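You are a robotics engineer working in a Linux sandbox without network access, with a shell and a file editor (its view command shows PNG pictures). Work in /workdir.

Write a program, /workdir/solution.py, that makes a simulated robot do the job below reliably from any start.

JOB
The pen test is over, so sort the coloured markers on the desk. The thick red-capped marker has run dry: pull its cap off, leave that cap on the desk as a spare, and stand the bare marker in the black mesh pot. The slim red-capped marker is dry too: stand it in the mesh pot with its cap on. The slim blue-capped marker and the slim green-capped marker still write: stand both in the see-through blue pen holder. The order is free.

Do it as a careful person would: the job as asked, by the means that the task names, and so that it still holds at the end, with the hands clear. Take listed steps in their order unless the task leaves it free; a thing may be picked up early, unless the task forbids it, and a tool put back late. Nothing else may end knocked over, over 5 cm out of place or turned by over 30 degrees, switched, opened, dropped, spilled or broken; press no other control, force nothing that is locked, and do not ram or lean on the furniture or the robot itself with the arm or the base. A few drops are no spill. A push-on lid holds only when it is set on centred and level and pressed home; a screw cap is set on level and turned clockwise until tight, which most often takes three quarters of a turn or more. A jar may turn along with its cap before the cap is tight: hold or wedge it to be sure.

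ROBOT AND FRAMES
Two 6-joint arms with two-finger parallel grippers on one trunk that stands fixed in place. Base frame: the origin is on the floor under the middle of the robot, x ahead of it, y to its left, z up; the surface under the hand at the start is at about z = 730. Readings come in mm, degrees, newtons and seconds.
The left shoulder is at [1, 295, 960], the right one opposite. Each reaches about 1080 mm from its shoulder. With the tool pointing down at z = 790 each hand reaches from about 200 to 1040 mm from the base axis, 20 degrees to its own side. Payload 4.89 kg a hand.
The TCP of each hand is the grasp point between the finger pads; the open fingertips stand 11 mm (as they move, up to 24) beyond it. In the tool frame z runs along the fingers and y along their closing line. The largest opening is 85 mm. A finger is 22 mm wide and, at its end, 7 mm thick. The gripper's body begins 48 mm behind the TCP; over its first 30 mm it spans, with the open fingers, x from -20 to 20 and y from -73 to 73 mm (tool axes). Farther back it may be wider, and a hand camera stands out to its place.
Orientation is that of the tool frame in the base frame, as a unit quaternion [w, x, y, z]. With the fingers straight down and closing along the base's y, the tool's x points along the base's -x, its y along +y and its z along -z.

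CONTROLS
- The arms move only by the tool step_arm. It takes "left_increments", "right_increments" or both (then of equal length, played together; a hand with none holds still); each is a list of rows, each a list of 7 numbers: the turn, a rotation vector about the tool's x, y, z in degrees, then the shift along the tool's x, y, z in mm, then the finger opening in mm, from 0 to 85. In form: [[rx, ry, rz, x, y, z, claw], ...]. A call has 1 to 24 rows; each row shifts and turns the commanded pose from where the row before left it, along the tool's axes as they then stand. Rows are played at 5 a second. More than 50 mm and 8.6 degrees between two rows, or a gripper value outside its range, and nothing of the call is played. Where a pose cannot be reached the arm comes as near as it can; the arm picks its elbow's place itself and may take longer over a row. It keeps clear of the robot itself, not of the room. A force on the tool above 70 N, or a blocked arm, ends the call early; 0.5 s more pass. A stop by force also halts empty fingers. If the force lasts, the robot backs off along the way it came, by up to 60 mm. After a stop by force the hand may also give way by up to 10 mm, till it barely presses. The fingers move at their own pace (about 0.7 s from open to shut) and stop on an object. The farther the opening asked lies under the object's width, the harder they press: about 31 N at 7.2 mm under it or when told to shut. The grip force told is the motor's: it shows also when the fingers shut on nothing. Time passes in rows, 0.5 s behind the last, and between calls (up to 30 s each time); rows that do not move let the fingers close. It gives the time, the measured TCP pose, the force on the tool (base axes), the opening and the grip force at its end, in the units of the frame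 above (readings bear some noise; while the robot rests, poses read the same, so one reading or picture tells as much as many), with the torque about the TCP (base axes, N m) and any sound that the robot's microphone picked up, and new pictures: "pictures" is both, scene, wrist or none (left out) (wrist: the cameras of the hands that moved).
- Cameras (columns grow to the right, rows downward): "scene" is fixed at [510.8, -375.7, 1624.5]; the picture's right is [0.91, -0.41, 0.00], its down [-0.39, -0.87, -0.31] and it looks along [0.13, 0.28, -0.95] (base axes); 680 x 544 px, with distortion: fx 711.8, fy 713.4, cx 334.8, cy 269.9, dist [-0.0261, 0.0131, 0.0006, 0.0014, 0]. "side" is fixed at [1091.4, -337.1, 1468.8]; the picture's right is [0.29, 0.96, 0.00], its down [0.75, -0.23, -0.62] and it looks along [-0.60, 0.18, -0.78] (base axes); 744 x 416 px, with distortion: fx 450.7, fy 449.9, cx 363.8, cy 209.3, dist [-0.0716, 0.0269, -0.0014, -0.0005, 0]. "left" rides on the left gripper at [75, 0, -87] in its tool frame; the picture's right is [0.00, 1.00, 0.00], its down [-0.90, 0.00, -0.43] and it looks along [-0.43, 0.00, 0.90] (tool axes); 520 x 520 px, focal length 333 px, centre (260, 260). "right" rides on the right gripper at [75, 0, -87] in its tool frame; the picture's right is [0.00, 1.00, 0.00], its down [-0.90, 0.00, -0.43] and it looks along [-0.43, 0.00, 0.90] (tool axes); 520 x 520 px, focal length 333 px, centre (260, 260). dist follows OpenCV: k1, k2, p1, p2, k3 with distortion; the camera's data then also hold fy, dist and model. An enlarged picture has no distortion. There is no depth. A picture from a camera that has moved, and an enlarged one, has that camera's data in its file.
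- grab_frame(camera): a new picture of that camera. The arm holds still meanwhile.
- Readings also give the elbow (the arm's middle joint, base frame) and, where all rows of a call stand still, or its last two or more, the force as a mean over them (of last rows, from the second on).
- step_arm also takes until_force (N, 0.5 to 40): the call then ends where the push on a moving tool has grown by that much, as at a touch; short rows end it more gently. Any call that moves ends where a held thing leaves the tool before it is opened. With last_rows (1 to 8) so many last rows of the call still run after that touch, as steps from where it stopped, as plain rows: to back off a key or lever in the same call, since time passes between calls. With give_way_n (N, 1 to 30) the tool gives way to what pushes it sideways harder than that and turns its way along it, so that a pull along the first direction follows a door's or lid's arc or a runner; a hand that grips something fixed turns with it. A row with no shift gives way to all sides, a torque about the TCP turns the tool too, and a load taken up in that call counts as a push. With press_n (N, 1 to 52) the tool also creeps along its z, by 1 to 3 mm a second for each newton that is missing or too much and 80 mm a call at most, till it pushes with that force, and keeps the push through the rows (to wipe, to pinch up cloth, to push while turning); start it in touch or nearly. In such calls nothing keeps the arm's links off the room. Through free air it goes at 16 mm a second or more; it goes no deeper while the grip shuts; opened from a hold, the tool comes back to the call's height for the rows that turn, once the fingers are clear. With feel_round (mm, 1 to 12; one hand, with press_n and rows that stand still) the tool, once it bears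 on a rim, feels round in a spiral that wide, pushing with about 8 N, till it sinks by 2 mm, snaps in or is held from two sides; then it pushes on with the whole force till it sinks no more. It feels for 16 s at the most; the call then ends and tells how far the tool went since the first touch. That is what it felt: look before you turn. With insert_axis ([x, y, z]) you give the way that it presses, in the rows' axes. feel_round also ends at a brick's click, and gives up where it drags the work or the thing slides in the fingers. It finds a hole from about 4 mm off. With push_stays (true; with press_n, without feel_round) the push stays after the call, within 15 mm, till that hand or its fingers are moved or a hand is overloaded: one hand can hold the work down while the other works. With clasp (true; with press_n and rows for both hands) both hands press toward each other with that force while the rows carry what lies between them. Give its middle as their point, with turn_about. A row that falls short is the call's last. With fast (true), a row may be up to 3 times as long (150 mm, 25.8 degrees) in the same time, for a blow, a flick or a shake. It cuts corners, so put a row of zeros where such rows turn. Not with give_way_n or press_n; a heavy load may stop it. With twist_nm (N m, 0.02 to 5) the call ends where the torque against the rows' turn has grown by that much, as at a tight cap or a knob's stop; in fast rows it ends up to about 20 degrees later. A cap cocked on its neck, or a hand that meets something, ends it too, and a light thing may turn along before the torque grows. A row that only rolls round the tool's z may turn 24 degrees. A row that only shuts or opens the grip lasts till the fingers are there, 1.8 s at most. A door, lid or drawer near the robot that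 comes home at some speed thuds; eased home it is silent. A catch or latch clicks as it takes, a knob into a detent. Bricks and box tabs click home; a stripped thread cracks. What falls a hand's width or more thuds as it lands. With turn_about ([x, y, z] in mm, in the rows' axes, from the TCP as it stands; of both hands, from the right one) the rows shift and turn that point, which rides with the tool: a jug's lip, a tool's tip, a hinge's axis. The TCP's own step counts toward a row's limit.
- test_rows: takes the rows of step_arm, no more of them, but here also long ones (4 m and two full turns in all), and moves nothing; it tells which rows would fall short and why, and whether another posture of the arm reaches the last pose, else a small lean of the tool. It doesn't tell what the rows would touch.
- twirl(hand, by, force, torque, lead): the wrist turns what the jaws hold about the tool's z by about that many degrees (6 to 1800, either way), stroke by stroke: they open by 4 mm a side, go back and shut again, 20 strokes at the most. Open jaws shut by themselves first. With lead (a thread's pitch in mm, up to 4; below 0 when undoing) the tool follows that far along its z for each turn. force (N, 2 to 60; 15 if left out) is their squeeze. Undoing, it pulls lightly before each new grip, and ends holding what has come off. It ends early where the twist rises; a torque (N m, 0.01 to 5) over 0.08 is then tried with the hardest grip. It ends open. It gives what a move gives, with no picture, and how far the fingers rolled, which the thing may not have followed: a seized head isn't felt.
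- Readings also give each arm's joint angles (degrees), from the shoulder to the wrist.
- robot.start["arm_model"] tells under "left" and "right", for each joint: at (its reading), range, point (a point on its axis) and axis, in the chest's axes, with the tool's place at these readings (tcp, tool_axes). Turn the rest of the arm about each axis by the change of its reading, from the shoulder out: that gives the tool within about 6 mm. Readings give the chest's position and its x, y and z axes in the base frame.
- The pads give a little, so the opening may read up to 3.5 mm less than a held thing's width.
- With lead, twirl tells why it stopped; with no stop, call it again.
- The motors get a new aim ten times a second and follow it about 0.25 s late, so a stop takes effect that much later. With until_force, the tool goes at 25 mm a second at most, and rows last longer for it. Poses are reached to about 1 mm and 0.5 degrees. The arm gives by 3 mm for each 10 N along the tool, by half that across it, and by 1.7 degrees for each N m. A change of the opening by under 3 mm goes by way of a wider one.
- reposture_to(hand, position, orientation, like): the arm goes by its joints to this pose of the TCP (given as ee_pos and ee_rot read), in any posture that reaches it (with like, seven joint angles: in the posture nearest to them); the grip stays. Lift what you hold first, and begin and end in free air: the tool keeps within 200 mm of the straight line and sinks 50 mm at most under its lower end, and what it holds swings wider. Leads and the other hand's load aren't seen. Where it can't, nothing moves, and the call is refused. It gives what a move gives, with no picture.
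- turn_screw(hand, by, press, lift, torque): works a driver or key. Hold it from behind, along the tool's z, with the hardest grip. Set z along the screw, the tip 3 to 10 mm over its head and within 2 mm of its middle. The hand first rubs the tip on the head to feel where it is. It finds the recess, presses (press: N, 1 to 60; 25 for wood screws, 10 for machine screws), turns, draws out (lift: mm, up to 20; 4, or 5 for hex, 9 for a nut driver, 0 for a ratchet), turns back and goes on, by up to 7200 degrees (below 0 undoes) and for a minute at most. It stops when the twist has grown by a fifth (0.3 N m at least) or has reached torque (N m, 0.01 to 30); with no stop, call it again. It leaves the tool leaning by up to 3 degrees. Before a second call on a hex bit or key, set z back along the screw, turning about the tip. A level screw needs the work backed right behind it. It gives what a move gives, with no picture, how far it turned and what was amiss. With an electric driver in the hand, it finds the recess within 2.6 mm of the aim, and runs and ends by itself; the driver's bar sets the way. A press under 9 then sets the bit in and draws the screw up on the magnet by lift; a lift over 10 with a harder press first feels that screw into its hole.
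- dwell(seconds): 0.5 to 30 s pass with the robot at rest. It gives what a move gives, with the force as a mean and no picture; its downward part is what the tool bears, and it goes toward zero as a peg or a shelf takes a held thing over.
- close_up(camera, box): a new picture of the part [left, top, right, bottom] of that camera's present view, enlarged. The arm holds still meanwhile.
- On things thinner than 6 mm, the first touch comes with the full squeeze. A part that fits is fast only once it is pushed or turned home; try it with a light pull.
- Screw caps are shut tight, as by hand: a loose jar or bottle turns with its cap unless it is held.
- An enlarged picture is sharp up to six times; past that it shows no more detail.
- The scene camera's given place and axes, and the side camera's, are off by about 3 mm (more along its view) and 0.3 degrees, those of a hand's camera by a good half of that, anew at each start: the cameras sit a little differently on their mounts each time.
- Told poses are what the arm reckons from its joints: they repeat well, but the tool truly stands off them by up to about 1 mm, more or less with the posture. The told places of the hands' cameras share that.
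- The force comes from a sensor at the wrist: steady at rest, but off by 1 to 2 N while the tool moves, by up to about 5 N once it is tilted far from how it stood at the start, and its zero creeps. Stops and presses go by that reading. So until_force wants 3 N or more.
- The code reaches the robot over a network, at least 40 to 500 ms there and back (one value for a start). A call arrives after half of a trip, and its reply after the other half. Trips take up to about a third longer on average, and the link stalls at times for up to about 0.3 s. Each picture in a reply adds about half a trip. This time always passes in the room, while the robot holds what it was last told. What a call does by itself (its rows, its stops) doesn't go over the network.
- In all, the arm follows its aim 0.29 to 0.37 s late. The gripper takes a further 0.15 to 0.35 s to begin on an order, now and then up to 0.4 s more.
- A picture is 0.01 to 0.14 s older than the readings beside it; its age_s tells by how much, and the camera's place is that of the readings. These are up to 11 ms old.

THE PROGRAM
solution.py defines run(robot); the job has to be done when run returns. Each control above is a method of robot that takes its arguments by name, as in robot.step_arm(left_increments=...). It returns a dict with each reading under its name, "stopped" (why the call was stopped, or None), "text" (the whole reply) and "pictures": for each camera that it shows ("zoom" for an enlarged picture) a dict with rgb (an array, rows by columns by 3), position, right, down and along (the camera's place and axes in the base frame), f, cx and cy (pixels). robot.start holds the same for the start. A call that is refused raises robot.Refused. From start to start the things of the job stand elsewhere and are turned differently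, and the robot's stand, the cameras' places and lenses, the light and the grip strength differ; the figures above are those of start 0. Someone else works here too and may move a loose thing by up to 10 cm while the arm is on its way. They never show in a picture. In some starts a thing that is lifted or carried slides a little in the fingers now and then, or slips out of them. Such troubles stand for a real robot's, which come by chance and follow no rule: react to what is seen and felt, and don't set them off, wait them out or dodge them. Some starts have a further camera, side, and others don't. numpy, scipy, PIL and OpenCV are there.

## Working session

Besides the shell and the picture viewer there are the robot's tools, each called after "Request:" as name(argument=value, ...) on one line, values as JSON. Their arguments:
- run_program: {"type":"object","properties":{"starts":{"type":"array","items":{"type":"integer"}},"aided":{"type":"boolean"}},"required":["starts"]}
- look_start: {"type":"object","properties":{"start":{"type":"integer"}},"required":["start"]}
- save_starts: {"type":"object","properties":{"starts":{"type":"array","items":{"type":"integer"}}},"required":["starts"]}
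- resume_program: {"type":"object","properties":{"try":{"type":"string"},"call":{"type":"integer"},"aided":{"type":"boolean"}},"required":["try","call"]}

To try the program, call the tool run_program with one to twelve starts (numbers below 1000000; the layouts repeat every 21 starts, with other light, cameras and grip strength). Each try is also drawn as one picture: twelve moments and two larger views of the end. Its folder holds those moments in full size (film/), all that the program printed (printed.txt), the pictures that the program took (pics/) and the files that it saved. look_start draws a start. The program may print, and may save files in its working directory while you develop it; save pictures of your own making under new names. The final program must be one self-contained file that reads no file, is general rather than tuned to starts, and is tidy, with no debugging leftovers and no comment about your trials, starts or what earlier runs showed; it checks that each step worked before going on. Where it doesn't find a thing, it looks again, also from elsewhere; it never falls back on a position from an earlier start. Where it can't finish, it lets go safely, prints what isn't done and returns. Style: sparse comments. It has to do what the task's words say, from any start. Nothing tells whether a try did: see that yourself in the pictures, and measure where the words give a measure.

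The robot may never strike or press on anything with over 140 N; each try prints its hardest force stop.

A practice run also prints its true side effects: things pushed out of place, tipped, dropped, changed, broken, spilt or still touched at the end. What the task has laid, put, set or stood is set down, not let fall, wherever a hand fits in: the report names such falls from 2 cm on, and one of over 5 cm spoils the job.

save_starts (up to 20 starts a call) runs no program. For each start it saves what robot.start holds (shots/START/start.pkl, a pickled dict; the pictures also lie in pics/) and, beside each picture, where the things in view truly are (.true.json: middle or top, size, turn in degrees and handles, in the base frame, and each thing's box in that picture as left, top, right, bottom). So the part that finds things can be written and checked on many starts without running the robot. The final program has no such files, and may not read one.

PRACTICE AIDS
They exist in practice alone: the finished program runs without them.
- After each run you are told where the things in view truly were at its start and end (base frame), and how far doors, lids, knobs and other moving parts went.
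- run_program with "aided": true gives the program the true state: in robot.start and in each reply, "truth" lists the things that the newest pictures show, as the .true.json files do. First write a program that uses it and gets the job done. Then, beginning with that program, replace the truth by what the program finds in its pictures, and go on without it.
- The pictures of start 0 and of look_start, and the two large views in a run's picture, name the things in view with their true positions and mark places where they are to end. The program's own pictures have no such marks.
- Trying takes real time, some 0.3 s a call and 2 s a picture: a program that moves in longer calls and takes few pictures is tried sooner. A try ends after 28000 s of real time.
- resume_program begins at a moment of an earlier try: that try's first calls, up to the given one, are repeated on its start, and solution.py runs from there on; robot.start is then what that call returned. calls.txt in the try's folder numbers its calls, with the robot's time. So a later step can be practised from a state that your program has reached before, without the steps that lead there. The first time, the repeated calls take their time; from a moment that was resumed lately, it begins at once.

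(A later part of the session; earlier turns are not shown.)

Request:
run_program(starts=[0,1,2,3,4,5], aided=true)

```text
start 0: the program ran to its end; ended at 314 s after 201 calls; force stops 0; side effects: none; picture: runs/006_start0/film.png
truly, at the start (base frame, mm): red ink slim permanent marker middle [696.0, -200.0, 737.0], turned -90.0 degrees; reject pot top [683.0, -102.0, 734.0], turned -69.0 degrees; green ink slim permanent marker middle [606.0, -217.0, 737.0], turned -90.0 degrees; pen holder top [849.0, -185.0, 734.0], turned -180.0 degrees; blue ink slim permanent marker middle [676.0, -380.0, 737.0], turned -90.0 degrees; red ink permanent marker middle [675.0, -22.0, 738.0], turned -91.0 degrees; desk top top [720.0, 71.0, 730.0], turned -180.0 degrees; refillable permanent marker cap middle [668.0, 64.0, 738.0], turned 117.0 degrees; mesh pen pot middle [683.0, -102.0, 779.0], turned -69.0 degrees; black ink refillable permanent marker middle [714.0, 87.0, 738.0], turned 117.0 degrees; permanent marker cap middle [727.0, -23.0, 738.0], turned -91.0 degrees; rubber stamp middle [690.0, 220.0, 769.0], turned -160.0 degrees; slim permanent marker cap middle [657.0, -218.0, 737.0], turned -90.0 degrees; slim permanent marker cap middle [727.0, -381.0, 737.0], turned -90.0 degrees; slim permanent marker cap middle [747.0, -201.0, 736.0], turned -90.0 degrees; fineliner cap middle [844.0, -82.0, 736.0], turned 29.0 degrees
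truly, at the end (base frame, mm): red ink slim permanent marker middle [665.0, -88.0, 797.0], turned -144.0 degrees; reject pot top [683.0, -102.0, 734.0], turned -69.0 degrees; green ink slim permanent marker middle [875.0, -189.0, 799.0], turned -60.0 degrees; pen holder top [849.0, -185.0, 734.0], turned -180.0 degrees; blue ink slim permanent marker middle [854.0, -158.0, 799.0], turned -45.0 degrees; red ink permanent marker middle [687.0, -113.0, 798.0], turned -117.0 degrees; desk top top [720.0, 71.0, 730.0], turned -180.0 degrees; rubber stamp middle [690.0, 220.0, 769.0], turned -160.0 degrees; slim permanent marker cap middle [665.0, -89.0, 849.0], turned -144.0 degrees; permanent marker cap middle [568.0, 63.0, 738.0], turned -30.0 degrees; refillable permanent marker cap middle [668.0, 64.0, 738.0], turned 117.0 degrees; ink pad middle [700.0, 360.0, 738.0], turned -180.0 degrees; mesh pen pot middle [683.0, -102.0, 779.0], turned -69.0 degrees; black ink refillable permanent marker middle [714.0, 87.0, 738.0], turned 117.0 degrees; slim permanent marker cap middle [854.0, -159.0, 850.0], turned -45.0 degrees; slim permanent marker cap middle [875.0, -190.0, 850.0], turned -60.0 degrees
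truly, parts that move: click pen button slides from 0 (shut) to 8 (open) mm: -0 at the start, -0 to -0 on the way, -0 at the end
5] a-0.8/0.0 e1.7))
[235.4 c19] grasp gap 15.2 dz -0.0
[239.7 c20] find_cup V48holder(0.96 cup([ 850.1 -184.9] t37.5 e2.2))
[239.7 c20] find_held V48(0.88 green(b[92.5 -0.  95.4] a-180.0/-37.3 e0.0)) was green(b[92.1 -0.  94.4] a-180.0/-37.0 e0.0)
[243.6 c20] find_held V52(0.86 green(b[92.3 -0.  95.8] a-180.0/-37.5 e0.0)) was green(b[92.5 -0.  95.4] a-180.0/-37.3 e0.0)
[243.6 c20] rim_in_place V52 holder 1.00
[246.8 c20] rim_in_place V54 holder 0.84
[250.4 c20] insert True
[256.6 c21] find_cup V55holder(0.59 cup([ 849.5 -185. ] t37.1 e2.1))
[256.6 c21] find_standing (V55 V56 V57)(0.98 green(b[ 871.7 -189.1  734. ] a-102.4/89.1 e0.0))
[260.1 c21] choose (-2.10 stand (blue G(right s116 sl68 sd1 r0 o29)))
[262.8 c21] fit_lying V58(0.90 blue(b[ 613.4 -378.4  736.5] a-0.9/0.0 e2.0))
[262.8 c21] find_cup V58pot(0.00 cup([ 672.  -115.8] t0.0 e4.2))
[262.8 c21] find_cup V58holder(0.00 cup([ 837.5 -197. ] t0.0 e3.7))
[268.3 c21] fit_lying V59(0.90 blue(b[ 613.9 -379.6  736.5] a-0.8/0.0 e1.7))
[275.1 c21] grasp gap 15.2 dz -0.2
[279.4 c21] find_cup V61holder(0.78 cup([ 850.2 -184.5] t37.5 e2.2))
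[279.4 c22] find_standing (V61 V62 V63)(1.00 green(b[ 880.2 -189.5  734. ] a0.0/90.0 e0.0))
[279.4 c22] find_held V61(0.77 blue(b[108.8  -0.   66.2] a-180.0/-22.1 e0.0)) was blue(b[108.1  -0.   65.8] a-180.0/-22.0 e0.0)
[283.9 c22] find_held V65(0.63 blue(b[108.7  -0.   66.6] a-180.0/-22.2 e0.0)) was blue(b[108.8  -0.   66.2] a-180.0/-22.1 e0.0)
[283.9 c22] rim_in_place V65 holder inf
[287.1 c22] rim_in_place V67 holder 0.77
[290.6 c22] insert True
[296.9 c22] find_cup V68holder(0.55 cup([ 849.8 -184.8] t37.1 e2.1))
[296.9 c23] find_standing (V68 V69 V70)(0.99 green(b[ 873.1 -192.2  734. ] a122.3/89.7 e0.0))
[296.9 c23] find_standing (V68 V69 V70)(0.98 blue(b[ 854.6 -158.9  734. ] a-123.1/88.8 e0.0))
[300.4 c23] choose (-inf None ())
[313.0 c26] find_standing (V71 V72 V73 V74 V75 V76)(0.89 red(b[668.4 -77.6 734. ] a-102.3/85.1 e0.0))
[313.0 c26] find_standing (V71 V72 V73 V74 V75 V76)(1.00 green(b[ 876.6 -190.4  734. ] a-90.0/89.9 e0.0))
[313.0 c26] find_standing (V71 V72 V73 V74 V75 V76)(1.00 blue(b[ 851.6 -160.4  734. ] a-90.0/89.9 e0.0))
[313.0 c26] find_standing (V71 V72 V73 V74 V75 V76)(0.77 bare(b[ 695.9 -104.5  734. ] a-135.6/84.4 e0.0))
[313.0 c27] survey cup([ 681.7 -101.8] t0.0 e2.6) cup([ 851.6 -183.9] t37.1 e2.8) cap(b[577.1  81.6 738.5] a-120.9/-0.0 e3.2) wall -576 stood {'red', 'bare', 'blue', 'green'} lastV 76
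[313.0 c27] choose (-inf None ())
[313.0 c27] END

start 1: the program ran to its end; ended at 492 s after 301 calls; force stops 0; side effects: none; picture: runs/006_start1/film.png
truly, at the start (base frame, mm): red ink slim permanent marker middle [646.0, -250.0, 737.0], turned -90.0 degrees; reject pot top [493.0, -83.0, 734.0], turned 62.0 degrees; green ink slim permanent marker middle [556.0, -267.0, 737.0], turned -90.0 degrees; pen holder top [799.0, -235.0, 734.0], turned -180.0 degrees; blue ink slim permanent marker middle [626.0, -430.0, 737.0], turned -90.0 degrees; red ink permanent marker middle [625.0, -72.0, 738.0], turned -91.0 degrees; desk top top [670.0, 21.0, 730.0], turned -180.0 degrees; mesh pen pot middle [493.0, -83.0, 779.0], turned 62.0 degrees; refillable permanent marker cap middle [618.0, 14.0, 738.0], turned 117.0 degrees; slim permanent marker cap middle [607.0, -268.0, 737.0], turned -90.0 degrees; black ink refillable permanent marker middle [664.0, 37.0, 738.0], turned 117.0 degrees; slim permanent marker cap middle [677.0, -431.0, 737.0], turned -90.0 degrees; permanent marker cap middle [677.0, -73.0, 738.0], turned -91.0 degrees; rubber stamp middle [640.0, 170.0, 769.0], turned -160.0 degrees; slim permanent marker cap middle [697.0, -251.0, 736.0], turned -90.0 degrees; curled top note middle [787.0, -371.0, 759.0], its own corners [[830.0, -366.0, 790.0], [746.0, -387.0, 790.0], [749.0, -395.0, 736.0], [832.0, -375.0, 736.0]], 37% lying open
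truly, at the end (base frame, mm): red ink slim permanent marker middle [501.0, -104.0, 797.0], turned -135.0 degrees; reject pot top [493.0, -83.0, 734.0], turned 62.0 degrees; green ink slim permanent marker middle [825.0, -240.0, 799.0], turned -74.0 degrees; pen holder top [799.0, -235.0, 734.0], turned 180.0 degrees; blue ink slim permanent marker middle [804.0, -211.0, 799.0], turned 162.0 degrees; red ink permanent marker middle [489.0, -82.0, 798.0], turned -10.0 degrees; desk top top [670.0, 21.0, 730.0], turned -180.0 degrees; slim permanent marker cap middle [500.0, -104.0, 849.0], turned -135.0 degrees; rubber stamp middle [640.0, 170.0, 769.0], turned -160.0 degrees; permanent marker cap middle [544.0, 88.0, 738.0], turned -61.0 degrees; ink pad middle [650.0, 310.0, 738.0], turned -180.0 degrees; slim permanent marker cap middle [803.0, -211.0, 850.0], turned 162.0 degrees; mesh pen pot middle [493.0, -83.0, 779.0], turned 62.0 degrees; slim permanent marker cap middle [825.0, -240.0, 850.0], turned -74.0 degrees; marker refill pot middle [650.0, 460.0, 765.0], turned -120.0 degrees; refillable permanent marker cap middle [618.0, 14.0, 738.0], turned 117.0 degrees
truly, parts that move: click pen button slides from 0 (shut) to 8 (open) mm: -0 at the start, -0 to -0 on the way, -0 at the end
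vey cup([491.6 -85.5] t0.0 e3.4) cup([ 799.7 -235.5] t37.3 e2.4) blue(b[ 654.8 -420.5  736.5] a-5.5/0.0 e2.9) cap(b[521.5  77.6 738.5] a29.9/0.0 e3.0) wall -630 stood {'bare', 'green', 'red'} lastV 85
[402.9 c42] choose (-3.41 shift (G(right s60 sl120 sd1 r0 o29) blue(b[ 518.1 -408.2  736.5] a24.5/0.0 e0.0)))
[410.1 c43] fit_lying V86(0.93 blue(b[ 653.9 -419.4  736.5] a-6.0/0.0 e2.8))
[410.1 c43] find_cup V86pot(0.00 cup([479.6 -97.5] t0.0 e8.7))
[410.1 c43] find_cup V86holder(0.06 cup([ 814.3 -248.7] t54.0 e7.2))
[415.9 c43] fit_lying V87(0.77 blue(b[ 653.4 -421.   736.5] a-5.3/0.0 e3.8))
[423.1 c43] grasp gap 12.7 dz -0.3
[436.9 c43] choose (-2.11 stand (blue G(right s116 sl68 sd1 r0 o29)))
[438.8 c43] fit_lying V89(0.95 blue(b[ 519.8 -407.9  736.5] a24.2/0.0 e2.1))
[438.8 c43] find_cup V89pot(0.00 cup([479.6 -97.5] t0.0 e4.9))
[438.8 c43] find_cup V89holder(0.00 cup([ 787.7 -247.5] t0.0 e3.7))
[444.5 c43] fit_lying V90(0.92 blue(b[ 519.1 -406.9  736.5] a23.9/0.0 e1.7))
[452.0 c43] grasp gap 14.0 dz -0.3
[456.2 c43] find_cup V92holder(0.49 cup([ 799.9 -235.8] t36.8 e2.2))
[456.2 c44] find_standing (V92 V93 V94)(1.00 green(b[ 824.9 -240.8  734. ] a0.0/90.0 e0.0))
[456.2 c44] find_held V92(0.76 blue(b[108.2   0.   65.4] a180.0/-21.8 e0.0)) was blue(b[108.1   0.   65.8] a180.0/-22.0 e0.0)
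[461.2 c44] find_held V96(0.62 blue(b[107.8   0.   65. ] a180.0/-21.7 e0.0)) was blue(b[108.2   0.   65.4] a180.0/-21.8 e0.0)
[461.2 c44] rim_in_place V96 holder inf
[464.7 c44] rim_in_place V98 holder 0.85
[468.3 c44] insert True
[474.9 c45] find_cup V99holder(0.51 cup([ 799.7 -235.7] t37.6 e2.1))
[474.9 c45] find_standing (V99 V100 V101)(1.00 green(b[ 823.2 -240.   734. ] a142.3/89.9 e0.0))
[474.9 c45] find_standing (V99 V100 V101)(1.00 blue(b[ 806.9 -212.2  734. ] a14.0/89.6 e0.0))
[478.4 c45] choose (-inf None ())
[491.2 c48] find_standing (V102 V103 V104 V105 V106 V107)(0.73 red(b[492.3 -55.9 734. ] a-83.7/64.3 e0.0))
[491.2 c49] find_standing (V102 V103 V104 V105 V106 V107)(0.95 green(b[ 819.4 -241.9  734. ] a42.2/89.9 e0.0))
[491.2 c49] find_standing (V102 V103 V104 V105 V106 V107)(0.99 blue(b[ 798.1 -213.7  734. ] a147.5/89.5 e0.0))
[491.2 c49] find_standing (V102 V103 V104 V105 V106 V107)(0.51 bare(b[505.6 -80.1 734. ] a-97.1/74.2 e0.0))
[491.2 c49] survey cup([492.3 -85.9] t0.0 e3.3) cup([ 799.6 -235.2] t37.4 e2.4) cap(b[521.   77.1 738.5] a30.4/0.0 e3.0) wall -630 stood {'bare', 'blue', 'green', 'red'} lastV 107
[491.2 c49] choose (-inf None ())
[491.2 c49] END

start 2: the program ran to its end; ended at 379 s after 201 calls; force stops 0; side effects: none; picture: runs/006_start2/film.png
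truly, at the start (base frame, mm): red ink slim permanent marker middle [746.0, -200.0, 737.0], turned -90.0 degrees; reject pot top [783.0, -120.0, 734.0], turned -76.0 degrees; green ink slim permanent marker middle [656.0, -217.0, 737.0], turned -90.0 degrees; pen holder top [899.0, -185.0, 734.0], turned -180.0 degrees; blue ink slim permanent marker middle [726.0, -380.0, 737.0], turned -90.0 degrees; red ink permanent marker middle [725.0, -22.0, 738.0], turned -91.0 degrees; desk top top [770.0, 71.0, 730.0], turned -180.0 degrees; refillable permanent marker cap middle [718.0, 64.0, 738.0], turned 117.0 degrees; black ink refillable permanent marker middle [764.0, 87.0, 738.0], turned 117.0 degrees; rubber stamp middle [740.0, 220.0, 769.0], turned -160.0 degrees; permanent marker cap middle [777.0, -23.0, 738.0], turned -91.0 degrees; mesh pen pot middle [783.0, -120.0, 779.0], turned -76.0 degrees; slim permanent marker cap middle [909.0, -57.0, 737.0], turned 28.0 degrees; fineliner cap middle [894.0, -82.0, 736.0], turned 29.0 degrees; ink pad middle [750.0, 360.0, 738.0], turned -180.0 degrees; slim permanent marker cap middle [707.0, -218.0, 737.0], turned -90.0 degrees
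truly, at the end (base frame, mm): red ink slim permanent marker middle [787.0, -115.0, 791.0], turned -50.0 degrees; reject pot top [783.0, -120.0, 734.0], turned -77.0 degrees; green ink slim permanent marker middle [924.0, -187.0, 799.0], turned -45.0 degrees; pen holder top [899.0, -185.0, 734.0], turned -180.0 degrees; blue ink slim permanent marker middle [904.0, -160.0, 799.0], turned -45.0 degrees; red ink permanent marker middle [801.0, -126.0, 797.0], turned -76.0 degrees; desk top top [770.0, 71.0, 730.0], turned -180.0 degrees; rubber stamp middle [740.0, 220.0, 769.0], turned -160.0 degrees; permanent marker cap middle [626.0, -101.0, 738.0], turned -152.0 degrees; refillable permanent marker cap middle [718.0, 64.0, 738.0], turned 117.0 degrees; ink pad middle [750.0, 360.0, 738.0], turned -180.0 degrees; slim permanent marker cap middle [814.0, -111.0, 834.0], turned -50.0 degrees; black ink refillable permanent marker middle [764.0, 87.0, 738.0], turned 117.0 degrees; mesh pen pot middle [783.0, -120.0, 779.0], turned -77.0 degrees
truly, parts that move: click pen button slides from 0 (shut) to 8 (open) mm: -0 at the start, -0 to -0 on the way, -0 at the end
-0.1/0.0 e1.7))
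[279.1 c15] grasp gap 15.1 dz -0.1
[283.9 c15] find_cup V48holder(0.96 cup([ 899.7 -186. ] t37.7 e2.2))
[283.9 c16] find_held V48(0.89 green(b[104.8   0.   63.7] a180.0/-21.7 e0.0)) was green(b[104.4   0.   64.3] a180.0/-22.0 e0.0)
[290.4 c16] find_held V52(0.90 green(b[103.8   0.   63.2] a180.0/-21.6 e0.0)) was green(b[104.8   0.   63.7] a180.0/-21.7 e0.0)
[290.4 c16] rim_in_place V52 holder inf
[294.5 c16] rim_in_place V54 holder 0.94
[298.6 c16] insert True
[305.5 c16] find_cup V55holder(1.00 cup([ 899.1 -185.8] t37.1 e2.2))
[305.5 c17] find_standing (V55 V56 V57)(0.99 green(b[ 920.9 -190.   734. ] a-15.3/89.7 e0.0))
[310.9 c17] choose (-2.33 stand (blue G(right s116 sl68 sd1 r0 o29)))
[314.0 c17] fit_lying V58(0.87 blue(b[ 661.6 -379.5  736.5] a-0.2/0.0 e2.1))
[314.0 c17] find_cup V58pot(0.00 cup([ 770.7 -131. ] t0.0 e4.0))
[314.0 c17] find_cup V58holder(0.00 cup([ 887.1 -197.8] t0.0 e3.7))
[320.8 c17] fit_lying V59(0.81 blue(b[ 661.1 -379.8  736.5] a-0.4/0.0 e1.7))
[329.9 c17] grasp gap 15.1 dz -0.0
[334.9 c17] find_cup V61holder(0.97 cup([ 899.5 -186. ] t37.7 e2.2))
[334.9 c18] find_standing (V61 V62 V63)(1.00 green(b[ 929.5 -191.   734. ] a0.0/90.0 e0.0))
[334.9 c18] find_held V61(0.81 blue(b[108.5   0.   64.4] a-180.0/-21.3 e0.0)) was blue(b[108.1   0.   65.8] a-180.0/-22.0 e0.0)
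[342.0 c18] find_held V65(0.64 blue(b[108.1   0.   64.1] a-180.0/-21.2 e0.0)) was blue(b[108.5   0.   64.4] a-180.0/-21.3 e0.0)
[342.0 c18] rim_in_place V65 holder inf
[346.1 c18] rim_in_place V67 holder 0.82
[350.4 c18] insert True
[357.4 c18] find_cup V68holder(1.00 cup([ 898.7 -185.6] t38.0 e2.2))
[357.4 c19] find_standing (V68 V69 V70)(0.99 green(b[ 922.  -190.8  734. ] a152.4/89.8 e0.0))
[357.4 c19] find_standing (V68 V69 V70)(0.98 blue(b[ 901.  -163.8  734. ] a92.3/89.7 e0.0))
[362.8 c19] choose (-inf None ())
[376.0 c23] find_standing (V71 V72 V73 V74 V75 V76)(0.98 red(b[ 751.1 -116.4  734. ] a7.5/58.1 e0.0))
[376.0 c23] find_standing (V71 V72 V73 V74 V75 V76)(0.98 green(b[ 926.4 -186.   734. ] a35.0/90.0 e0.0))
[376.0 c23] find_standing (V71 V72 V73 V74 V75 V76)(1.00 blue(b[ 904.  -157.7  734. ] a163.3/89.9 e0.0))
[376.0 c23] find_standing (V71 V72 V73 V74 V75 V76)(0.74 bare(b[ 787.5 -113.9  734. ] a-24.8/73.8 e0.0))
[376.0 c23] survey cup([ 781.7 -120.4] t0.0 e2.8) cup([ 900.5 -183.7] t37.4 e3.1) cap(b[ 637.7 -113.3  738.5] a117.9/-0.0 e2.9) wall -579 stood {'blue', 'red', 'green', 'bare'} lastV 76
[376.0 c23] choose (-inf None ())
[376.0 c23] END

start 3: the program ran to its end; ended at 338 s after 201 calls; force stops 0; side effects: none; picture: runs/006_start3/film.png
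truly, at the start (base frame, mm): red ink slim permanent marker middle [746.0, -200.0, 737.0], turned -90.0 degrees; reject pot top [714.0, -112.0, 734.0], turned 138.0 degrees; green ink slim permanent marker middle [656.0, -217.0, 737.0], turned -90.0 degrees; pen holder top [899.0, -185.0, 734.0], turned -180.0 degrees; blue ink slim permanent marker middle [726.0, -380.0, 737.0], turned -90.0 degrees; red ink permanent marker middle [725.0, -22.0, 738.0], turned -91.0 degrees; desk top top [770.0, 71.0, 730.0], turned -180.0 degrees; refillable permanent marker cap middle [718.0, 64.0, 738.0], turned 117.0 degrees; rubber stamp middle [740.0, 220.0, 769.0], turned -160.0 degrees; black ink refillable permanent marker middle [764.0, 87.0, 738.0], turned 117.0 degrees; mesh pen pot middle [714.0, -112.0, 779.0], turned 138.0 degrees; slim permanent marker cap middle [707.0, -218.0, 737.0], turned -90.0 degrees; permanent marker cap middle [777.0, -23.0, 738.0], turned -91.0 degrees; slim permanent marker cap middle [777.0, -381.0, 737.0], turned -90.0 degrees; slim permanent marker cap middle [797.0, -201.0, 736.0], turned -90.0 degrees
truly, at the end (base frame, mm): red ink slim permanent marker middle [696.0, -125.0, 797.0], turned -51.0 degrees; reject pot top [714.0, -112.0, 734.0], turned 138.0 degrees; green ink slim permanent marker middle [925.0, -190.0, 799.0], turned -15.0 degrees; pen holder top [899.0, -185.0, 734.0], turned -180.0 degrees; blue ink slim permanent marker middle [902.0, -160.0, 799.0], turned -60.0 degrees; red ink permanent marker middle [733.0, -119.0, 798.0], turned -74.0 degrees; desk top top [770.0, 71.0, 730.0], turned -180.0 degrees; slim permanent marker cap middle [696.0, -126.0, 849.0], turned -51.0 degrees; permanent marker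 cap middle [623.0, 83.0, 738.0], turned -31.0 degrees; rubber stamp middle [740.0, 220.0, 769.0], turned -160.0 degrees; mesh pen pot middle [714.0, -112.0, 779.0], turned 138.0 degrees; refillable permanent marker cap middle [718.0, 64.0, 738.0], turned 117.0 degrees; ink pad middle [750.0, 360.0, 738.0], turned -180.0 degrees; black ink refillable permanent marker middle [764.0, 87.0, 738.0], turned 117.0 degrees
truly, parts that move: click pen button slides from 0 (shut) to 8 (open) mm: -0 at the start, -0 to -0 on the way, -0 at the end
6 -215.3  736.5] a0.2/0.0 e1.7))
[249.1 c18] grasp gap 15.2 dz 0.2
[254.0 c19] find_cup V48holder(0.99 cup([ 899.5 -186. ] t37.9 e2.2))
[254.0 c19] find_held V48(0.84 green(b[92.1  0.  93.7] a180.0/-36.7 e0.0)) was green(b[92.1  0.  94.4] a180.0/-37.0 e0.0)
[259.1 c19] find_held V52(0.80 green(b[92.5  0.  93.8] a180.0/-36.7 e0.0)) was green(b[92.1  0.  93.7] a180.0/-36.7 e0.0)
[259.1 c19] rim_in_place V52 holder 0.96
[262.8 c19] rim_in_place V54 holder 0.95
[266.6 c19] insert True
[272.8 c19] find_cup V55holder(1.00 cup([ 898.3 -185.2] t37.1 e2.2))
[272.8 c20] find_standing (V55 V56 V57)(0.98 green(b[ 922.4 -191.7  734. ] a157.5/89.7 e0.0))
[277.4 c20] choose (-4.45 stand (blue G(right s112 sl68 sd1 r0 o29)))
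[280.0 c20] fit_lying V58(0.89 blue(b[ 660.1 -377.7  736.5] a-0.5/0.0 e2.1))
[280.0 c20] find_cup V58pot(0.00 cup([ 700.1 -122.8] t0.0 e4.1))
[280.0 c20] find_cup V58holder(0.00 cup([ 886.3 -197.2] t0.0 e3.8))
[286.3 c20] fit_lying V59(0.80 blue(b[ 660.3 -377.9  736.5] a-0.6/0.0 e1.7))
[294.4 c20] grasp gap 15.2 dz 0.1
[299.2 c20] find_cup V61holder(0.97 cup([ 898.8 -185.7] t37.5 e2.2))
[299.2 c21] find_standing (V61 V62 V63)(1.00 green(b[ 928.8 -190.7  734. ] a0.0/90.0 e0.0))
[299.2 c21] find_held V61(0.76 blue(b[105.1  -0.   63.2] a-180.0/-21.4 e0.0)) was blue(b[104.4  -0.   64.3] a-180.0/-22.0 e0.0)
[304.7 c21] find_held V65(0.71 blue(b[105.5  -0.   62.6] a-180.0/-21.0 e0.0)) was blue(b[105.1  -0.   63.2] a-180.0/-21.4 e0.0)
[304.7 c21] rim_in_place V65 holder inf
[308.3 c21] rim_in_place V67 holder 0.69
[312.0 c21] insert True
[318.4 c21] find_cup V68holder(1.00 cup([ 898.2 -184.3] t38.0 e2.2))
[318.4 c22] find_standing (V68 V69 V70)(0.99 green(b[ 921.7 -189.3  734. ] a180.0/90.0 e0.0))
[318.4 c22] find_standing (V68 V69 V70)(0.97 blue(b[ 898.2 -162.8  734. ] a90.0/89.9 e0.0))
[322.8 c22] choose (-inf None ())
[336.3 c26] find_standing (V71 V72 V73 V74 V75 V76)(0.70 red(b[ 697.  -118.2  734. ] a-90.0/85.0 e0.0))
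[336.3 c26] find_standing (V71 V72 V73 V74 V75 V76)(0.96 green(b[ 925.8 -187.4  734. ] a0.0/90.0 e0.0))
[336.3 c26] find_standing (V71 V72 V73 V74 V75 V76)(0.94 blue(b[ 906.3 -162.4  734. ] a142.6/89.5 e0.0))
[336.3 c26] find_standing (V71 V72 V73 V74 V75 V76)(0.75 bare(b[720.3 -97.2 734. ] a-42.6/72.9 e0.0))
[336.3 c27] survey cup([ 712.  -111.4] t0.0 e2.8) cup([ 899.8 -182.4] t37.3 e3.1) cap(b[639.5 102.6 738.5] a-121.5/-0.0 e2.6) wall -579 stood {'bare', 'red', 'green', 'blue'} lastV 76
[336.3 c27] choose (-inf None ())
[336.3 c27] END

start 4: the program ran to its end; ended at 660 s after 340 calls; force stops 0; side effects: none; picture: runs/006_start4/film.png
truly, at the start (base frame, mm): red ink slim permanent marker middle [746.0, -200.0, 737.0], turned -90.0 degrees; reject pot top [767.0, -118.0, 734.0], turned -162.0 degrees; green ink slim permanent marker middle [656.0, -217.0, 737.0], turned -90.0 degrees; pen holder top [899.0, -185.0, 734.0], turned -180.0 degrees; blue ink slim permanent marker middle [726.0, -380.0, 737.0], turned -90.0 degrees; red ink permanent marker middle [725.0, -22.0, 738.0], turned -91.0 degrees; desk top top [770.0, 71.0, 730.0], turned -180.0 degrees; refillable permanent marker cap middle [718.0, 64.0, 738.0], turned 117.0 degrees; rubber stamp middle [740.0, 220.0, 769.0], turned -160.0 degrees; black ink refillable permanent marker middle [764.0, 87.0, 738.0], turned 117.0 degrees; permanent marker cap middle [777.0, -23.0, 738.0], turned -91.0 degrees; slim permanent marker cap middle [707.0, -218.0, 737.0], turned -90.0 degrees; mesh pen pot middle [767.0, -118.0, 779.0], turned -162.0 degrees; slim permanent marker cap middle [777.0, -381.0, 737.0], turned -90.0 degrees
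truly, at the end (base frame, mm): red ink slim permanent marker middle [755.0, -138.0, 797.0], turned -117.0 degrees; reject pot top [767.0, -118.0, 734.0], turned -162.0 degrees; green ink slim permanent marker middle [925.0, -185.0, 799.0], turned -75.0 degrees; pen holder top [899.0, -185.0, 734.0], turned 180.0 degrees; blue ink slim permanent marker middle [905.0, -163.0, 799.0], turned -74.0 degrees; red ink permanent marker middle [768.0, -118.0, 798.0], turned -41.0 degrees; desk top top [770.0, 71.0, 730.0], turned -180.0 degrees; permanent marker cap middle [631.0, 92.0, 738.0], turned -31.0 degrees; slim permanent marker cap middle [755.0, -138.0, 849.0], turned -117.0 degrees; rubber stamp middle [740.0, 220.0, 769.0], turned -160.0 degrees; refillable permanent marker cap middle [718.0, 64.0, 738.0], turned 117.0 degrees; ink pad middle [750.0, 360.0, 738.0], turned -180.0 degrees; black ink refillable permanent marker middle [764.0, 87.0, 738.0], turned 117.0 degrees; mesh pen pot middle [767.0, -118.0, 779.0], turned -162.0 degrees
truly, parts that move: click pen button slides from 0 (shut) to 8 (open) mm: -0 at the start, -0 to -0 on the way, -0 at the end
4.7 e0.0)) was green(b[ 78.7   0.  109.8] a180.0/-46.4 e0.0)
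[564.4 c61] insert False
[568.1 c62] find_cup V100holder(0.97 cup([ 900.9 -183.9] t37.5 e2.2))
[568.1 c62] find_held V100(0.78 green(b[ 80.8   0.  109. ] a180.0/-45.5 e0.0)) was green(b[ 80.8   0.  106.7] a180.0/-44.7 e0.0)
[574.3 c62] find_held V104(0.67 green(b[ 78.9   0.  110.7] a180.0/-46.7 e0.0)) was green(b[ 80.8   0.  109. ] a180.0/-45.5 e0.0)
[582.2 c62] insert True
[589.0 c62] find_cup V106holder(1.00 cup([ 902.2 -185.9] t37.7 e2.2))
[589.0 c63] find_standing (V106 V107 V108)(0.98 green(b[ 928.2 -185.9  734. ] a0.0/90.0 e0.0))
[594.3 c63] choose (-2.11 stand (blue G(right s116 sl68 sd1 r0 o29)))
[597.4 c63] fit_lying V109(0.88 blue(b[ 663.5 -380.9  736.5] a-0.5/0.0 e2.1))
[597.4 c63] find_cup V109pot(0.00 cup([ 756. -135.] t0.0 e3.9))
[597.4 c63] find_cup V109holder(0.00 cup([ 890.2 -197.9] t0.0 e3.7))
[604.2 c63] fit_lying V110(0.72 blue(b[ 663.1 -381.4  736.5] a-0.3/0.0 e1.7))
[613.2 c63] grasp gap 15.2 dz -0.3
[617.6 c63] find_cup V112holder(1.00 cup([ 900.9 -188.8] t38.0 e2.2))
[617.6 c63] find_standing (V112 V113 V114)(0.97 green(b[ 926.6 -188.8  734. ] a-49.8/89.5 e0.0))
[617.6 c64] find_held V112(0.76 blue(b[107.5   0.   66. ] a-180.0/-22.2 e0.0)) was blue(b[108.1   0.   65.8] a-180.0/-22.0 e0.0)
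[624.5 c64] find_held V116(0.62 blue(b[108.    0.   65.9] a-180.0/-22.1 e0.0)) was blue(b[107.5   0.   66. ] a-180.0/-22.2 e0.0)
[624.5 c64] rim_in_place V116 holder inf
[628.5 c64] rim_in_place V118 holder 0.39
[632.8 c64] insert True
[639.6 c64] find_cup V119holder(1.00 cup([ 902.5 -185.9] t38.0 e2.2))
[639.6 c64] find_standing (V119 V120 V121)(0.98 green(b[ 927.7 -187.6  734. ] a161.8/89.9 e0.0))
[639.6 c64] find_standing (V119 V120 V121)(0.94 blue(b[ 904.8 -165.9  734. ] a180.0/90.0 e0.0))
[644.8 c64] choose (-inf None ())
[657.8 c68] find_standing (V122 V123 V124 V125 V126 V127)(0.90 red(b[ 750.8 -128.1  734. ] a-70.6/83.6 e0.0))
[657.8 c68] find_standing (V122 V123 V124 V125 V126 V127)(0.95 green(b[ 926.6 -189.2  734. ] a-8.7/89.7 e0.0))
[657.8 c68] find_standing (V122 V123 V124 V125 V126 V127)(0.98 blue(b[ 905.1 -162.7  734. ] a0.0/90.0 e0.0))
[657.8 c68] find_standing (V122 V123 V124 V125 V126 V127)(0.74 bare(b[ 777.6 -112.1  734. ] a-142.2/84.2 e0.0))
[657.8 c68] survey cup([ 768.3 -123.1] t0.0 e2.8) cup([ 900.1 -187.7] t37.6 e3.1) cap(b[615.7  74.4 738.5] a57.7/0.0 e2.6) wall -579 stood {'blue', 'bare', 'green', 'red'} lastV 127
[657.8 c68] choose (-inf None ())
[657.8 c68] END

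start 5: the program ran to its end; ended at 325 s after 201 calls; force stops 0; side effects: none; picture: runs/006_start5/film.png
truly, at the start (base frame, mm): red ink slim permanent marker middle [646.0, -200.0, 737.0], turned -90.0 degrees; reject pot top [800.0, 134.0, 734.0], turned 19.0 degrees; green ink slim permanent marker middle [556.0, -217.0, 737.0], turned -90.0 degrees; pen holder top [799.0, -185.0, 734.0], turned -180.0 degrees; blue ink slim permanent marker middle [626.0, -380.0, 737.0], turned -90.0 degrees; red ink permanent marker middle [625.0, -22.0, 738.0], turned -91.0 degrees; desk top top [670.0, 71.0, 730.0], turned -180.0 degrees; refillable permanent marker cap middle [618.0, 64.0, 738.0], turned 117.0 degrees; slim permanent marker cap middle [607.0, -218.0, 737.0], turned -90.0 degrees; black ink refillable permanent marker middle [664.0, 87.0, 738.0], turned 117.0 degrees; rubber stamp middle [640.0, 220.0, 769.0], turned -160.0 degrees; permanent marker cap middle [677.0, -23.0, 738.0], turned -91.0 degrees; slim permanent marker cap middle [677.0, -381.0, 737.0], turned -90.0 degrees; mesh pen pot middle [800.0, 134.0, 779.0], turned 19.0 degrees; slim permanent marker cap middle [697.0, -201.0, 736.0], turned -90.0 degrees; curled top note middle [787.0, -321.0, 759.0], its own corners [[830.0, -316.0, 790.0], [746.0, -337.0, 790.0], [749.0, -345.0, 736.0], [832.0, -325.0, 736.0]], 37% lying open
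truly, at the end (base frame, mm): red ink slim permanent marker middle [804.0, 130.0, 791.0], turned -75.0 degrees; reject pot top [800.0, 134.0, 734.0], turned 19.0 degrees; green ink slim permanent marker middle [826.0, -188.0, 799.0], turned -91.0 degrees; pen holder top [799.0, -185.0, 734.0], turned 180.0 degrees; blue ink slim permanent marker middle [805.0, -159.0, 799.0], turned -75.0 degrees; red ink permanent marker middle [818.0, 141.0, 798.0], turned -43.0 degrees; desk top top [670.0, 71.0, 730.0], turned -180.0 degrees; rubber stamp middle [640.0, 220.0, 769.0], turned -160.0 degrees; ink pad middle [650.0, 360.0, 738.0], turned -180.0 degrees; refillable permanent marker cap middle [618.0, 64.0, 738.0], turned 117.0 degrees; black ink refillable permanent marker middle [664.0, 87.0, 738.0], turned 117.0 degrees; slim permanent marker cap middle [805.0, -159.0, 850.0], turned -75.0 degrees; slim permanent marker cap middle [826.0, -188.0, 850.0], turned -91.0 degrees; curled top note middle [787.0, -321.0, 759.0], its own corners [[830.0, -316.0, 790.0], [746.0, -337.0, 790.0], [749.0, -345.0, 736.0], [832.0, -325.0, 736.0]], 37% lying open; slim permanent marker cap middle [831.0, 126.0, 834.0], turned -75.0 degrees; click pen middle [780.0, -312.0, 740.0], turned 104.0 degrees
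truly, parts that move: click pen button slides from 0 (shut) to 8 (open) mm: -0 at the start, -0 to -0 on the way, -0 at the end
.1  736.5] a-0.2/0.0 e1.7))
[246.8 c19] grasp gap 15.2 dz 0.2
[250.8 c20] find_cup V48holder(0.49 cup([ 802.1 -184.3] t37.4 e2.2))
[250.8 c20] find_held V48(0.90 green(b[101.   -0.   82.5] a-180.0/-30.3 e0.0)) was green(b[100.6  -0.   81.6] a-180.0/-30.0 e0.0)
[255.0 c20] find_held V52(0.86 green(b[101.4  -0.   82.7] a-180.0/-30.2 e0.0)) was green(b[101.   -0.   82.5] a-180.0/-30.3 e0.0)
[255.0 c20] rim_in_place V52 holder inf
[258.5 c20] rim_in_place V54 holder 0.80
[262.1 c20] insert True
[268.4 c21] find_cup V55holder(0.49 cup([ 801.5 -183.8] t37.5 e2.1))
[268.4 c21] find_standing (V55 V56 V57)(1.00 green(b[ 825.  -187.3  734. ] a28.3/89.9 e0.0))
[272.0 c21] choose (-3.50 stand (blue G(right s112 sl68 sd1 r0 o29)))
[274.0 c21] fit_lying V58(0.86 blue(b[ 563.4 -378.6  736.5] a-0.5/0.0 e2.1))
[274.0 c21] find_cup V58pot(0.00 cup([789.3 121.7] t0.0 e10.4))
[274.0 c21] find_cup V58holder(0.00 cup([ 789.5 -195.8] t0.0 e3.8))
[279.7 c21] fit_lying V59(0.86 blue(b[ 563.7 -378.9  736.5] a-0.5/0.0 e1.7))
[287.0 c21] grasp gap 15.2 dz 0.1
[291.6 c21] find_cup V61holder(0.70 cup([ 801.5 -184.8] t37.7 e2.2))
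[291.6 c22] find_standing (V61 V62 V63)(1.00 green(b[ 826.5 -184.8  734. ] a0.0/90.0 e0.0))
[291.6 c22] find_held V61(0.79 blue(b[105.   -0.   63.5] a-180.0/-21.5 e0.0)) was blue(b[104.4  -0.   64.3] a-180.0/-22.0 e0.0)
[296.3 c22] find_held V65(0.68 blue(b[104.8  -0.   63.9] a-180.0/-21.8 e0.0)) was blue(b[105.   -0.   63.5] a-180.0/-21.5 e0.0)
[296.3 c22] rim_in_place V65 holder inf
[299.7 c22] rim_in_place V67 holder 0.73
[303.0 c22] insert True
[310.4 c22] find_cup V68holder(0.46 cup([ 802.3 -183.2] t36.8 e2.1))
[310.4 c23] find_standing (V68 V69 V70)(0.99 green(b[ 824.  -186.5  734. ] a-11.8/89.9 e0.0))
[310.4 c23] find_standing (V68 V69 V70)(0.88 blue(b[ 806.3 -158.9  734. ] a100.3/89.9 e0.0))
[314.8 c23] choose (-inf None ())
[324.4 c26] find_standing (V71 V72 V73 V74 V75 V76)(1.00 red(b[778.1 136.  734. ] a-11.0/64.0 e0.0))
[324.4 c26] find_standing (V71 V72 V73 V74 V75 V76)(0.99 green(b[ 829.7 -186.5  734. ] a78.1/89.9 e0.0))
[324.4 c26] find_standing (V71 V72 V73 V74 V75 V76)(1.00 blue(b[ 807. -158.  734.] a0.0/90.0 e0.0))
[324.4 c26] find_standing (V71 V72 V73 V74 V75 V76)(0.85 bare(b[772.3 150.2 734. ] a-16.3/59.8 e0.0))
[324.4 c26] survey cup([800.8 133.7] t0.0 e2.6) cup([ 802. -183.] t37.4 e2.5) cap(b[ 697.7 -108.8  738.5] a178.9/-0.0 e2.9) wall -579 stood {'red', 'blue', 'bare', 'green'} lastV 76
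[324.4 c26] choose (-inf None ())
[324.4 c26] END
```

```bash
cd /workdir; cat > dev/log.sh <<'EOF'
# usage: log.sh run_dir : short log
grep -v -e 'find_cup V[0-9]*[a-z]*(0\.0' -e '^Looking' "$1/printed.txt" | cut -c1-${2:-260}
EOF
sh dev/log.sh runs/006_start1 | head -90
```

```text
[ 10.6 c2] survey cup([491.8 -85.9] t0.0 e3.3) cup([ 799.8 -235.4] t37.3 e2.4) thick(b[558.  -71.  738.5] a-0.5/0.0 e2.8) red(b[ 582.2 -248.7  736.5] a-1.3/0.0 e2.6) green(b[ 491.1 -268.   736.5] a0.5/0.0 e3.0) blue(b[ 562.8 -430.1  736.5] a-0.5/0.0 e2.8) wall
[ 10.6 c4] choose (-0.95 shift (G(left s70 sl60 sd1 r0 o33) thick(b[399.7   5.9 738.5] a29.5/0.0 e0.0)))
[ 18.1 c4] fit_lying V7(0.79 thick(b[558.9 -69.8 738.5] a-0.9/0.0 e2.1))
[ 18.1 c4] fit_lying V7(0.52 red(b[561.7 -67.9 736.5] a-0.8/0.0 e2.1))
[ 18.1 c4] find_cup V7pot(0.76 cup([488.8 -82.4] t0.0 e2.3))
[ 23.9 c4] fit_lying V8(0.78 thick(b[559.5 -70.  738.5] a-0.9/0.0 e1.8))
[ 23.9 c4] fit_lying V8(0.45 red(b[562.  -68.5 736.5] a-0.5/0.0 e1.8))
[ 31.2 c4] grasp gap 16.4 dz 0.1
[ 45.7 c4] choose (0.00 uncap (G(right s40 sl118 sd1 r0 o33) G(left s111 sl60 sd1 r0 o33)))
[ 48.5 c4] fit_lying V10(0.81 thick(b[399.9   5.  738.5] a29.4/0.0 e3.0))
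[ 48.5 c4] fit_lying V10(0.42 red(b[403.1   9.8 736.5] a28.9/0.0 e3.0))
[ 48.5 c4] find_cup V10pot(0.75 cup([489.9 -83.6] t0.0 e3.4))
[ 54.4 c4] fit_lying V11(0.72 thick(b[399.1   4.9 738.5] a29.2/0.0 e4.3))
[ 54.4 c4] fit_lying V11(0.35 red(b[409.   13.6 736.5] a28.6/0.0 e4.5))
[ 62.0 c5] grasp gap 16.4 dz -0.3
[ 64.0 c5] fit_lying V13(0.75 thick(b[399.1   8.  738.5] a29.1/0.0 e2.0))
[ 64.0 c5] fit_lying V13(0.40 red(b[401.2   7.5 736.5] a30.9/0.0 e2.1))
[ 64.0 c5] find_cup V13pot(0.59 cup([490.1 -81.6] t0.0 e2.4))
[ 69.8 c5] fit_lying V14(0.76 thick(b[399.6   5.8 738.5] a29.6/0.0 e1.7))
[ 69.8 c5] fit_lying V14(0.39 red(b[401.9   6.7 736.5] a31.3/0.0 e1.7))
[ 77.1 c5] grasp gap 18.1 dz 0.2
[ 81.4 c5] play None heard=pop
[ 98.1 c8] choose (-0.69 stand (bare G(left s83 sl52 sd1 r0 o33)))
[102.9 c8] fit_lying V16(0.91 bare(b[399.5   6.4 738.5] a29.6/0.0 e2.1))
[102.9 c8] find_cup V16pot(0.62 cup([491.3 -84.6] t0.0 e2.4))
[108.6 c8] fit_lying V17(0.93 bare(b[400.3   6.7 738.5] a29.6/0.0 e1.7))
[116.0 c8] grasp gap 16.4 dz 0.2
[120.1 c9] find_cup V19pot(0.80 cup([489.6 -83.1] t0.0 e2.2))
[120.1 c9] find_held V19(0.78 bare(b[67.5  0.  75.1] a180.0/-38.0 e0.0)) was bare(b[66.   0.  73.8] a180.0/-38.0 e0.0)
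[124.8 c9] find_held V23(0.75 bare(b[67.   0.  74.1] a180.0/-37.7 e0.0)) was bare(b[67.5  0.  75.1] a180.0/-38.0 e0.0)
[124.8 c9] rim_in_place V23 pot 0.93
[128.3 c10] rim_in_place V25 pot 0.79
[131.7 c10] insert True
[137.3 c10] find_cup V26pot(0.85 cup([490.3 -85.2] t0.0 e2.1))
[137.3 c10] find_standing (V26 V27 V28)(0.88 bare(b[495.1 -71.9 734. ] a-130.9/83.4 e0.0))
[140.7 c14] choose (-4.64 shift (G(right s70 sl75 sd1 r0 o29) red(b[ 401.9 -314.6  736.5] a-31.3/0.0 e0.0)))
[146.8 c14] fit_lying V29(0.87 red(b[ 581.9 -249.1  736.5] a-1.1/0.0 e2.2))
[146.8 c14] fit_lying V29(0.37 thick(b[ 578.8 -246.7  738.5] a-1.4/0.0 e2.2))
[152.7 c14] fit_lying V30(0.87 red(b[ 580.7 -249.5  736.5] a-0.8/0.0 e2.0))
[152.7 c14] fit_lying V30(0.34 thick(b[ 578.4 -247.2  738.5] a-0.8/0.0 e2.0))
[160.1 c14] grasp gap 12.7 dz -0.4
[173.5 c16] choose (-1.69 stand (red G(right s112 sl60 sd1 r0 o29)))
[177.3 c16] fit_lying V32(0.83 red(b[ 403.2 -314.7  736.5] a-32.2/0.0 e2.1))
[177.3 c17] fit_lying V32(0.40 thick(b[ 403.3 -311.   738.5] a-32.7/0.0 e2.0))
[183.1 c17] fit_lying V33(0.94 red(b[ 403.  -315.3  736.5] a-31.7/0.0 e1.7))
[183.1 c17] fit_lying V33(0.38 thick(b[ 399.2 -316.9  738.5] a-30.8/0.0 e1.7))
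[190.6 c17] grasp gap 14.4 dz -0.1
[195.6 c17] TROUBLE the slim red marker left the fingers | stopped in row 13 (right hand): the held thing left the tool; the commanded pose is now the measured one | None [509.8, 239.7, 1048.7] [490.7, -239.0, 886.0] 85.3 0.0 ['stand', 'see_home', 'look_at', '
[213.8 c20] survey cup([492.4 -85.8] t0.0 e3.3) cup([ 799.5 -235.5] t37.4 e2.4) red(b[ 559.3 -297.   736.5] a111.3/-0.0 e2.9) green(b[ 492.2 -271.2  736.5] a-0.7/0.0 e3.0) blue(b[ 562.3 -430.2  736.5] a-0.7/0.0 e2.8) bare(b[ 469.  -104.1  738.5] a-130.9/-0.0 e
[213.8 c21] choose (-0.69 stand (bare G(left s83 sl52 sd1 r0 o33)))
[222.9 c21] fit_lying V41(0.07 bare(b[ 482.7 -120.2  738.5] a-135.5/-0.0 e2.1))
[222.9 c21] TROUBLE the bare thick marker is not where it was seen | None | None [404.7, -178.0, 885.2] [511.1, -328.9, 1049.1] 32.8 85.3 ['work', 'stand', 'pick', 'grasp', 'check_rod']
[238.6 c25] find_standing (V42 V43 V44 V45 V46 V47)(0.45 bare(b[492.2 -55.9 734. ] a-109.3/77.3 e0.0))
[238.6 c25] survey cup([492.2 -85.9] t0.0 e3.3) cup([ 799.7 -235.4] t37.4 e2.4) red(b[ 560.7 -297.   736.5] a111.8/-0.0 e2.9) green(b[ 492.3 -270.9  736.5] a-0.9/0.0 e3.0) blue(b[ 562.3 -430.2  736.5] a-0.6/0.0 e2.8) cap(b[521.   77.2 738.5] a29.2/0.0 e3.0) wa
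[238.6 c29] choose (-4.93 shift (G(right s70 sl75 sd1 r0 o29) red(b[ 455.2 -353.2  736.5] a111.8/-0.0 e0.0)))
[250.7 c29] fit_lying V48(0.75 red(b[ 555.3 -298.   736.5] a109.7/-0.0 e2.2))
[250.7 c29] fit_lying V48(0.39 thick(b[ 554.9 -300.4  738.5] a109.8/-0.0 e2.2))
[250.7 c29] find_cup V48pot(0.22 cup([492. -85.] t0.0 e3.2))
[256.5 c29] fit_lying V49(0.72 red(b[ 556.4 -297.9  736.5] a109.9/-0.0 e2.0))
[256.5 c30] fit_lying V49(0.36 thick(b[ 556.2 -302.1  738.5] a109.9/-0.0 e2.0))
[263.9 c30] grasp gap 12.5 dz 0.0
[278.5 c33] choose (-1.68 stand (red G(right s112 sl60 sd1 r0 o29)))
[286.1 c34] fit_lying V51(0.76 red(b[ 457.7 -354.1  736.5] a112.7/-0.0 e2.1))
[286.1 c34] fit_lying V51(0.55 thick(b[ 455.1 -356.5  738.5] a111.8/-0.0 e2.0))
[291.8 c34] fit_lying V52(0.77 red(b[ 458.1 -354.8  736.5] a112.5/-0.0 e1.7))
[291.8 c34] fit_lying V52(0.49 thick(b[ 455.3 -356.9  738.5] a111.7/-0.0 e1.7))
[299.2 c34] grasp gap 15.3 dz -0.0
[303.1 c34] find_cup V54pot(0.85 cup([492.4 -83.6] t0.0 e2.2))
[303.1 c35] find_standing (V54 V55 V56)(0.79 bare(b[483.4 -59.4 734. ] a-71.0/79.9 e0.0))
[303.1 c35] find_held V54(0.91 red(b[96.5 -0.  79.8] a-180.0/-30.2 e0.0)) was red(b[97.1 -0.  79.6] a-180.0/-30.0 e0.0)
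[307.9 c35] find_held V58(0.82 red(b[97.3 -0.  78.7] a-180.0/-29.5 e0.0)) was red(b[96.5 -0.  79.8] a-180.0/-30.2 e0.0)
[307.9 c35] rim_in_place V58 pot 0.93
[311.2 c35] rim_in_place V60 pot 0.89
[314.6 c35] insert True
[320.9 c35] find_cup V61pot(0.79 cup([492.  -83.6] t0.0 e2.1))
[320.9 c36] find_standing (V61 V62 V63)(0.86 bare(b[487.  -68.6 734. ] a-90.0/83.9 e0.0))
[320.9 c36] find_standing (V61 V62 V63)(1.00 red(b[489.7 -88.8 734. ] a-58.0/83.8 e0.0))
[326.2 c36] choose (-2.54 stand (green G(right s116 sl60 sd1 r0 o29)))
[328.3 c36] fit_lying V64(0.92 green(b[ 492.  -271.7  736.5] a-0.5/0.0 e2.1))
[334.1 c36] fit_lying V65(0.96 green(b[ 492.2 -271.7  736.5] a-0.4/0.0 e1.7))
[341.5 c36] grasp gap 14.4 dz -0.0
[345.7 c36] find_cup V67holder(0.47 cup([ 799.6 -235.5] t37.4 e2.2))
[345.7 c37] find_held V67(0.93 green(b[101.9   0.   80.9] a180.0/-29.4 e0.0)) was green(b[100.6   0.   81.6] a180.0/-30.0 e0.0)
[350.2 c37] find_held V71(0.93 green(b[101.    0.   81.2] a180.0/-29.7 e0.0)) was green(b[101.9   0.   80.9] a180.0/-29.4 e0.0)
[350.2 c37] rim_in_place V71 holder inf
[353.6 c37] rim_in_place V73 holder 0.79
[357.3 c37] insert True
[363.6 c37] find_cup V74holder(0.66 cup([ 799.3 -235.3] t37.5 e2.1))
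[363.6 c38] find_standing (V74 V75 V76)(1.00 green(b[ 824.3 -240.3  734. ] a0.0/90.0 e0.0))
[367.0 c38] choose (-2.71 stand (blue G(right s112 sl68 sd1 r0 o29)))
```

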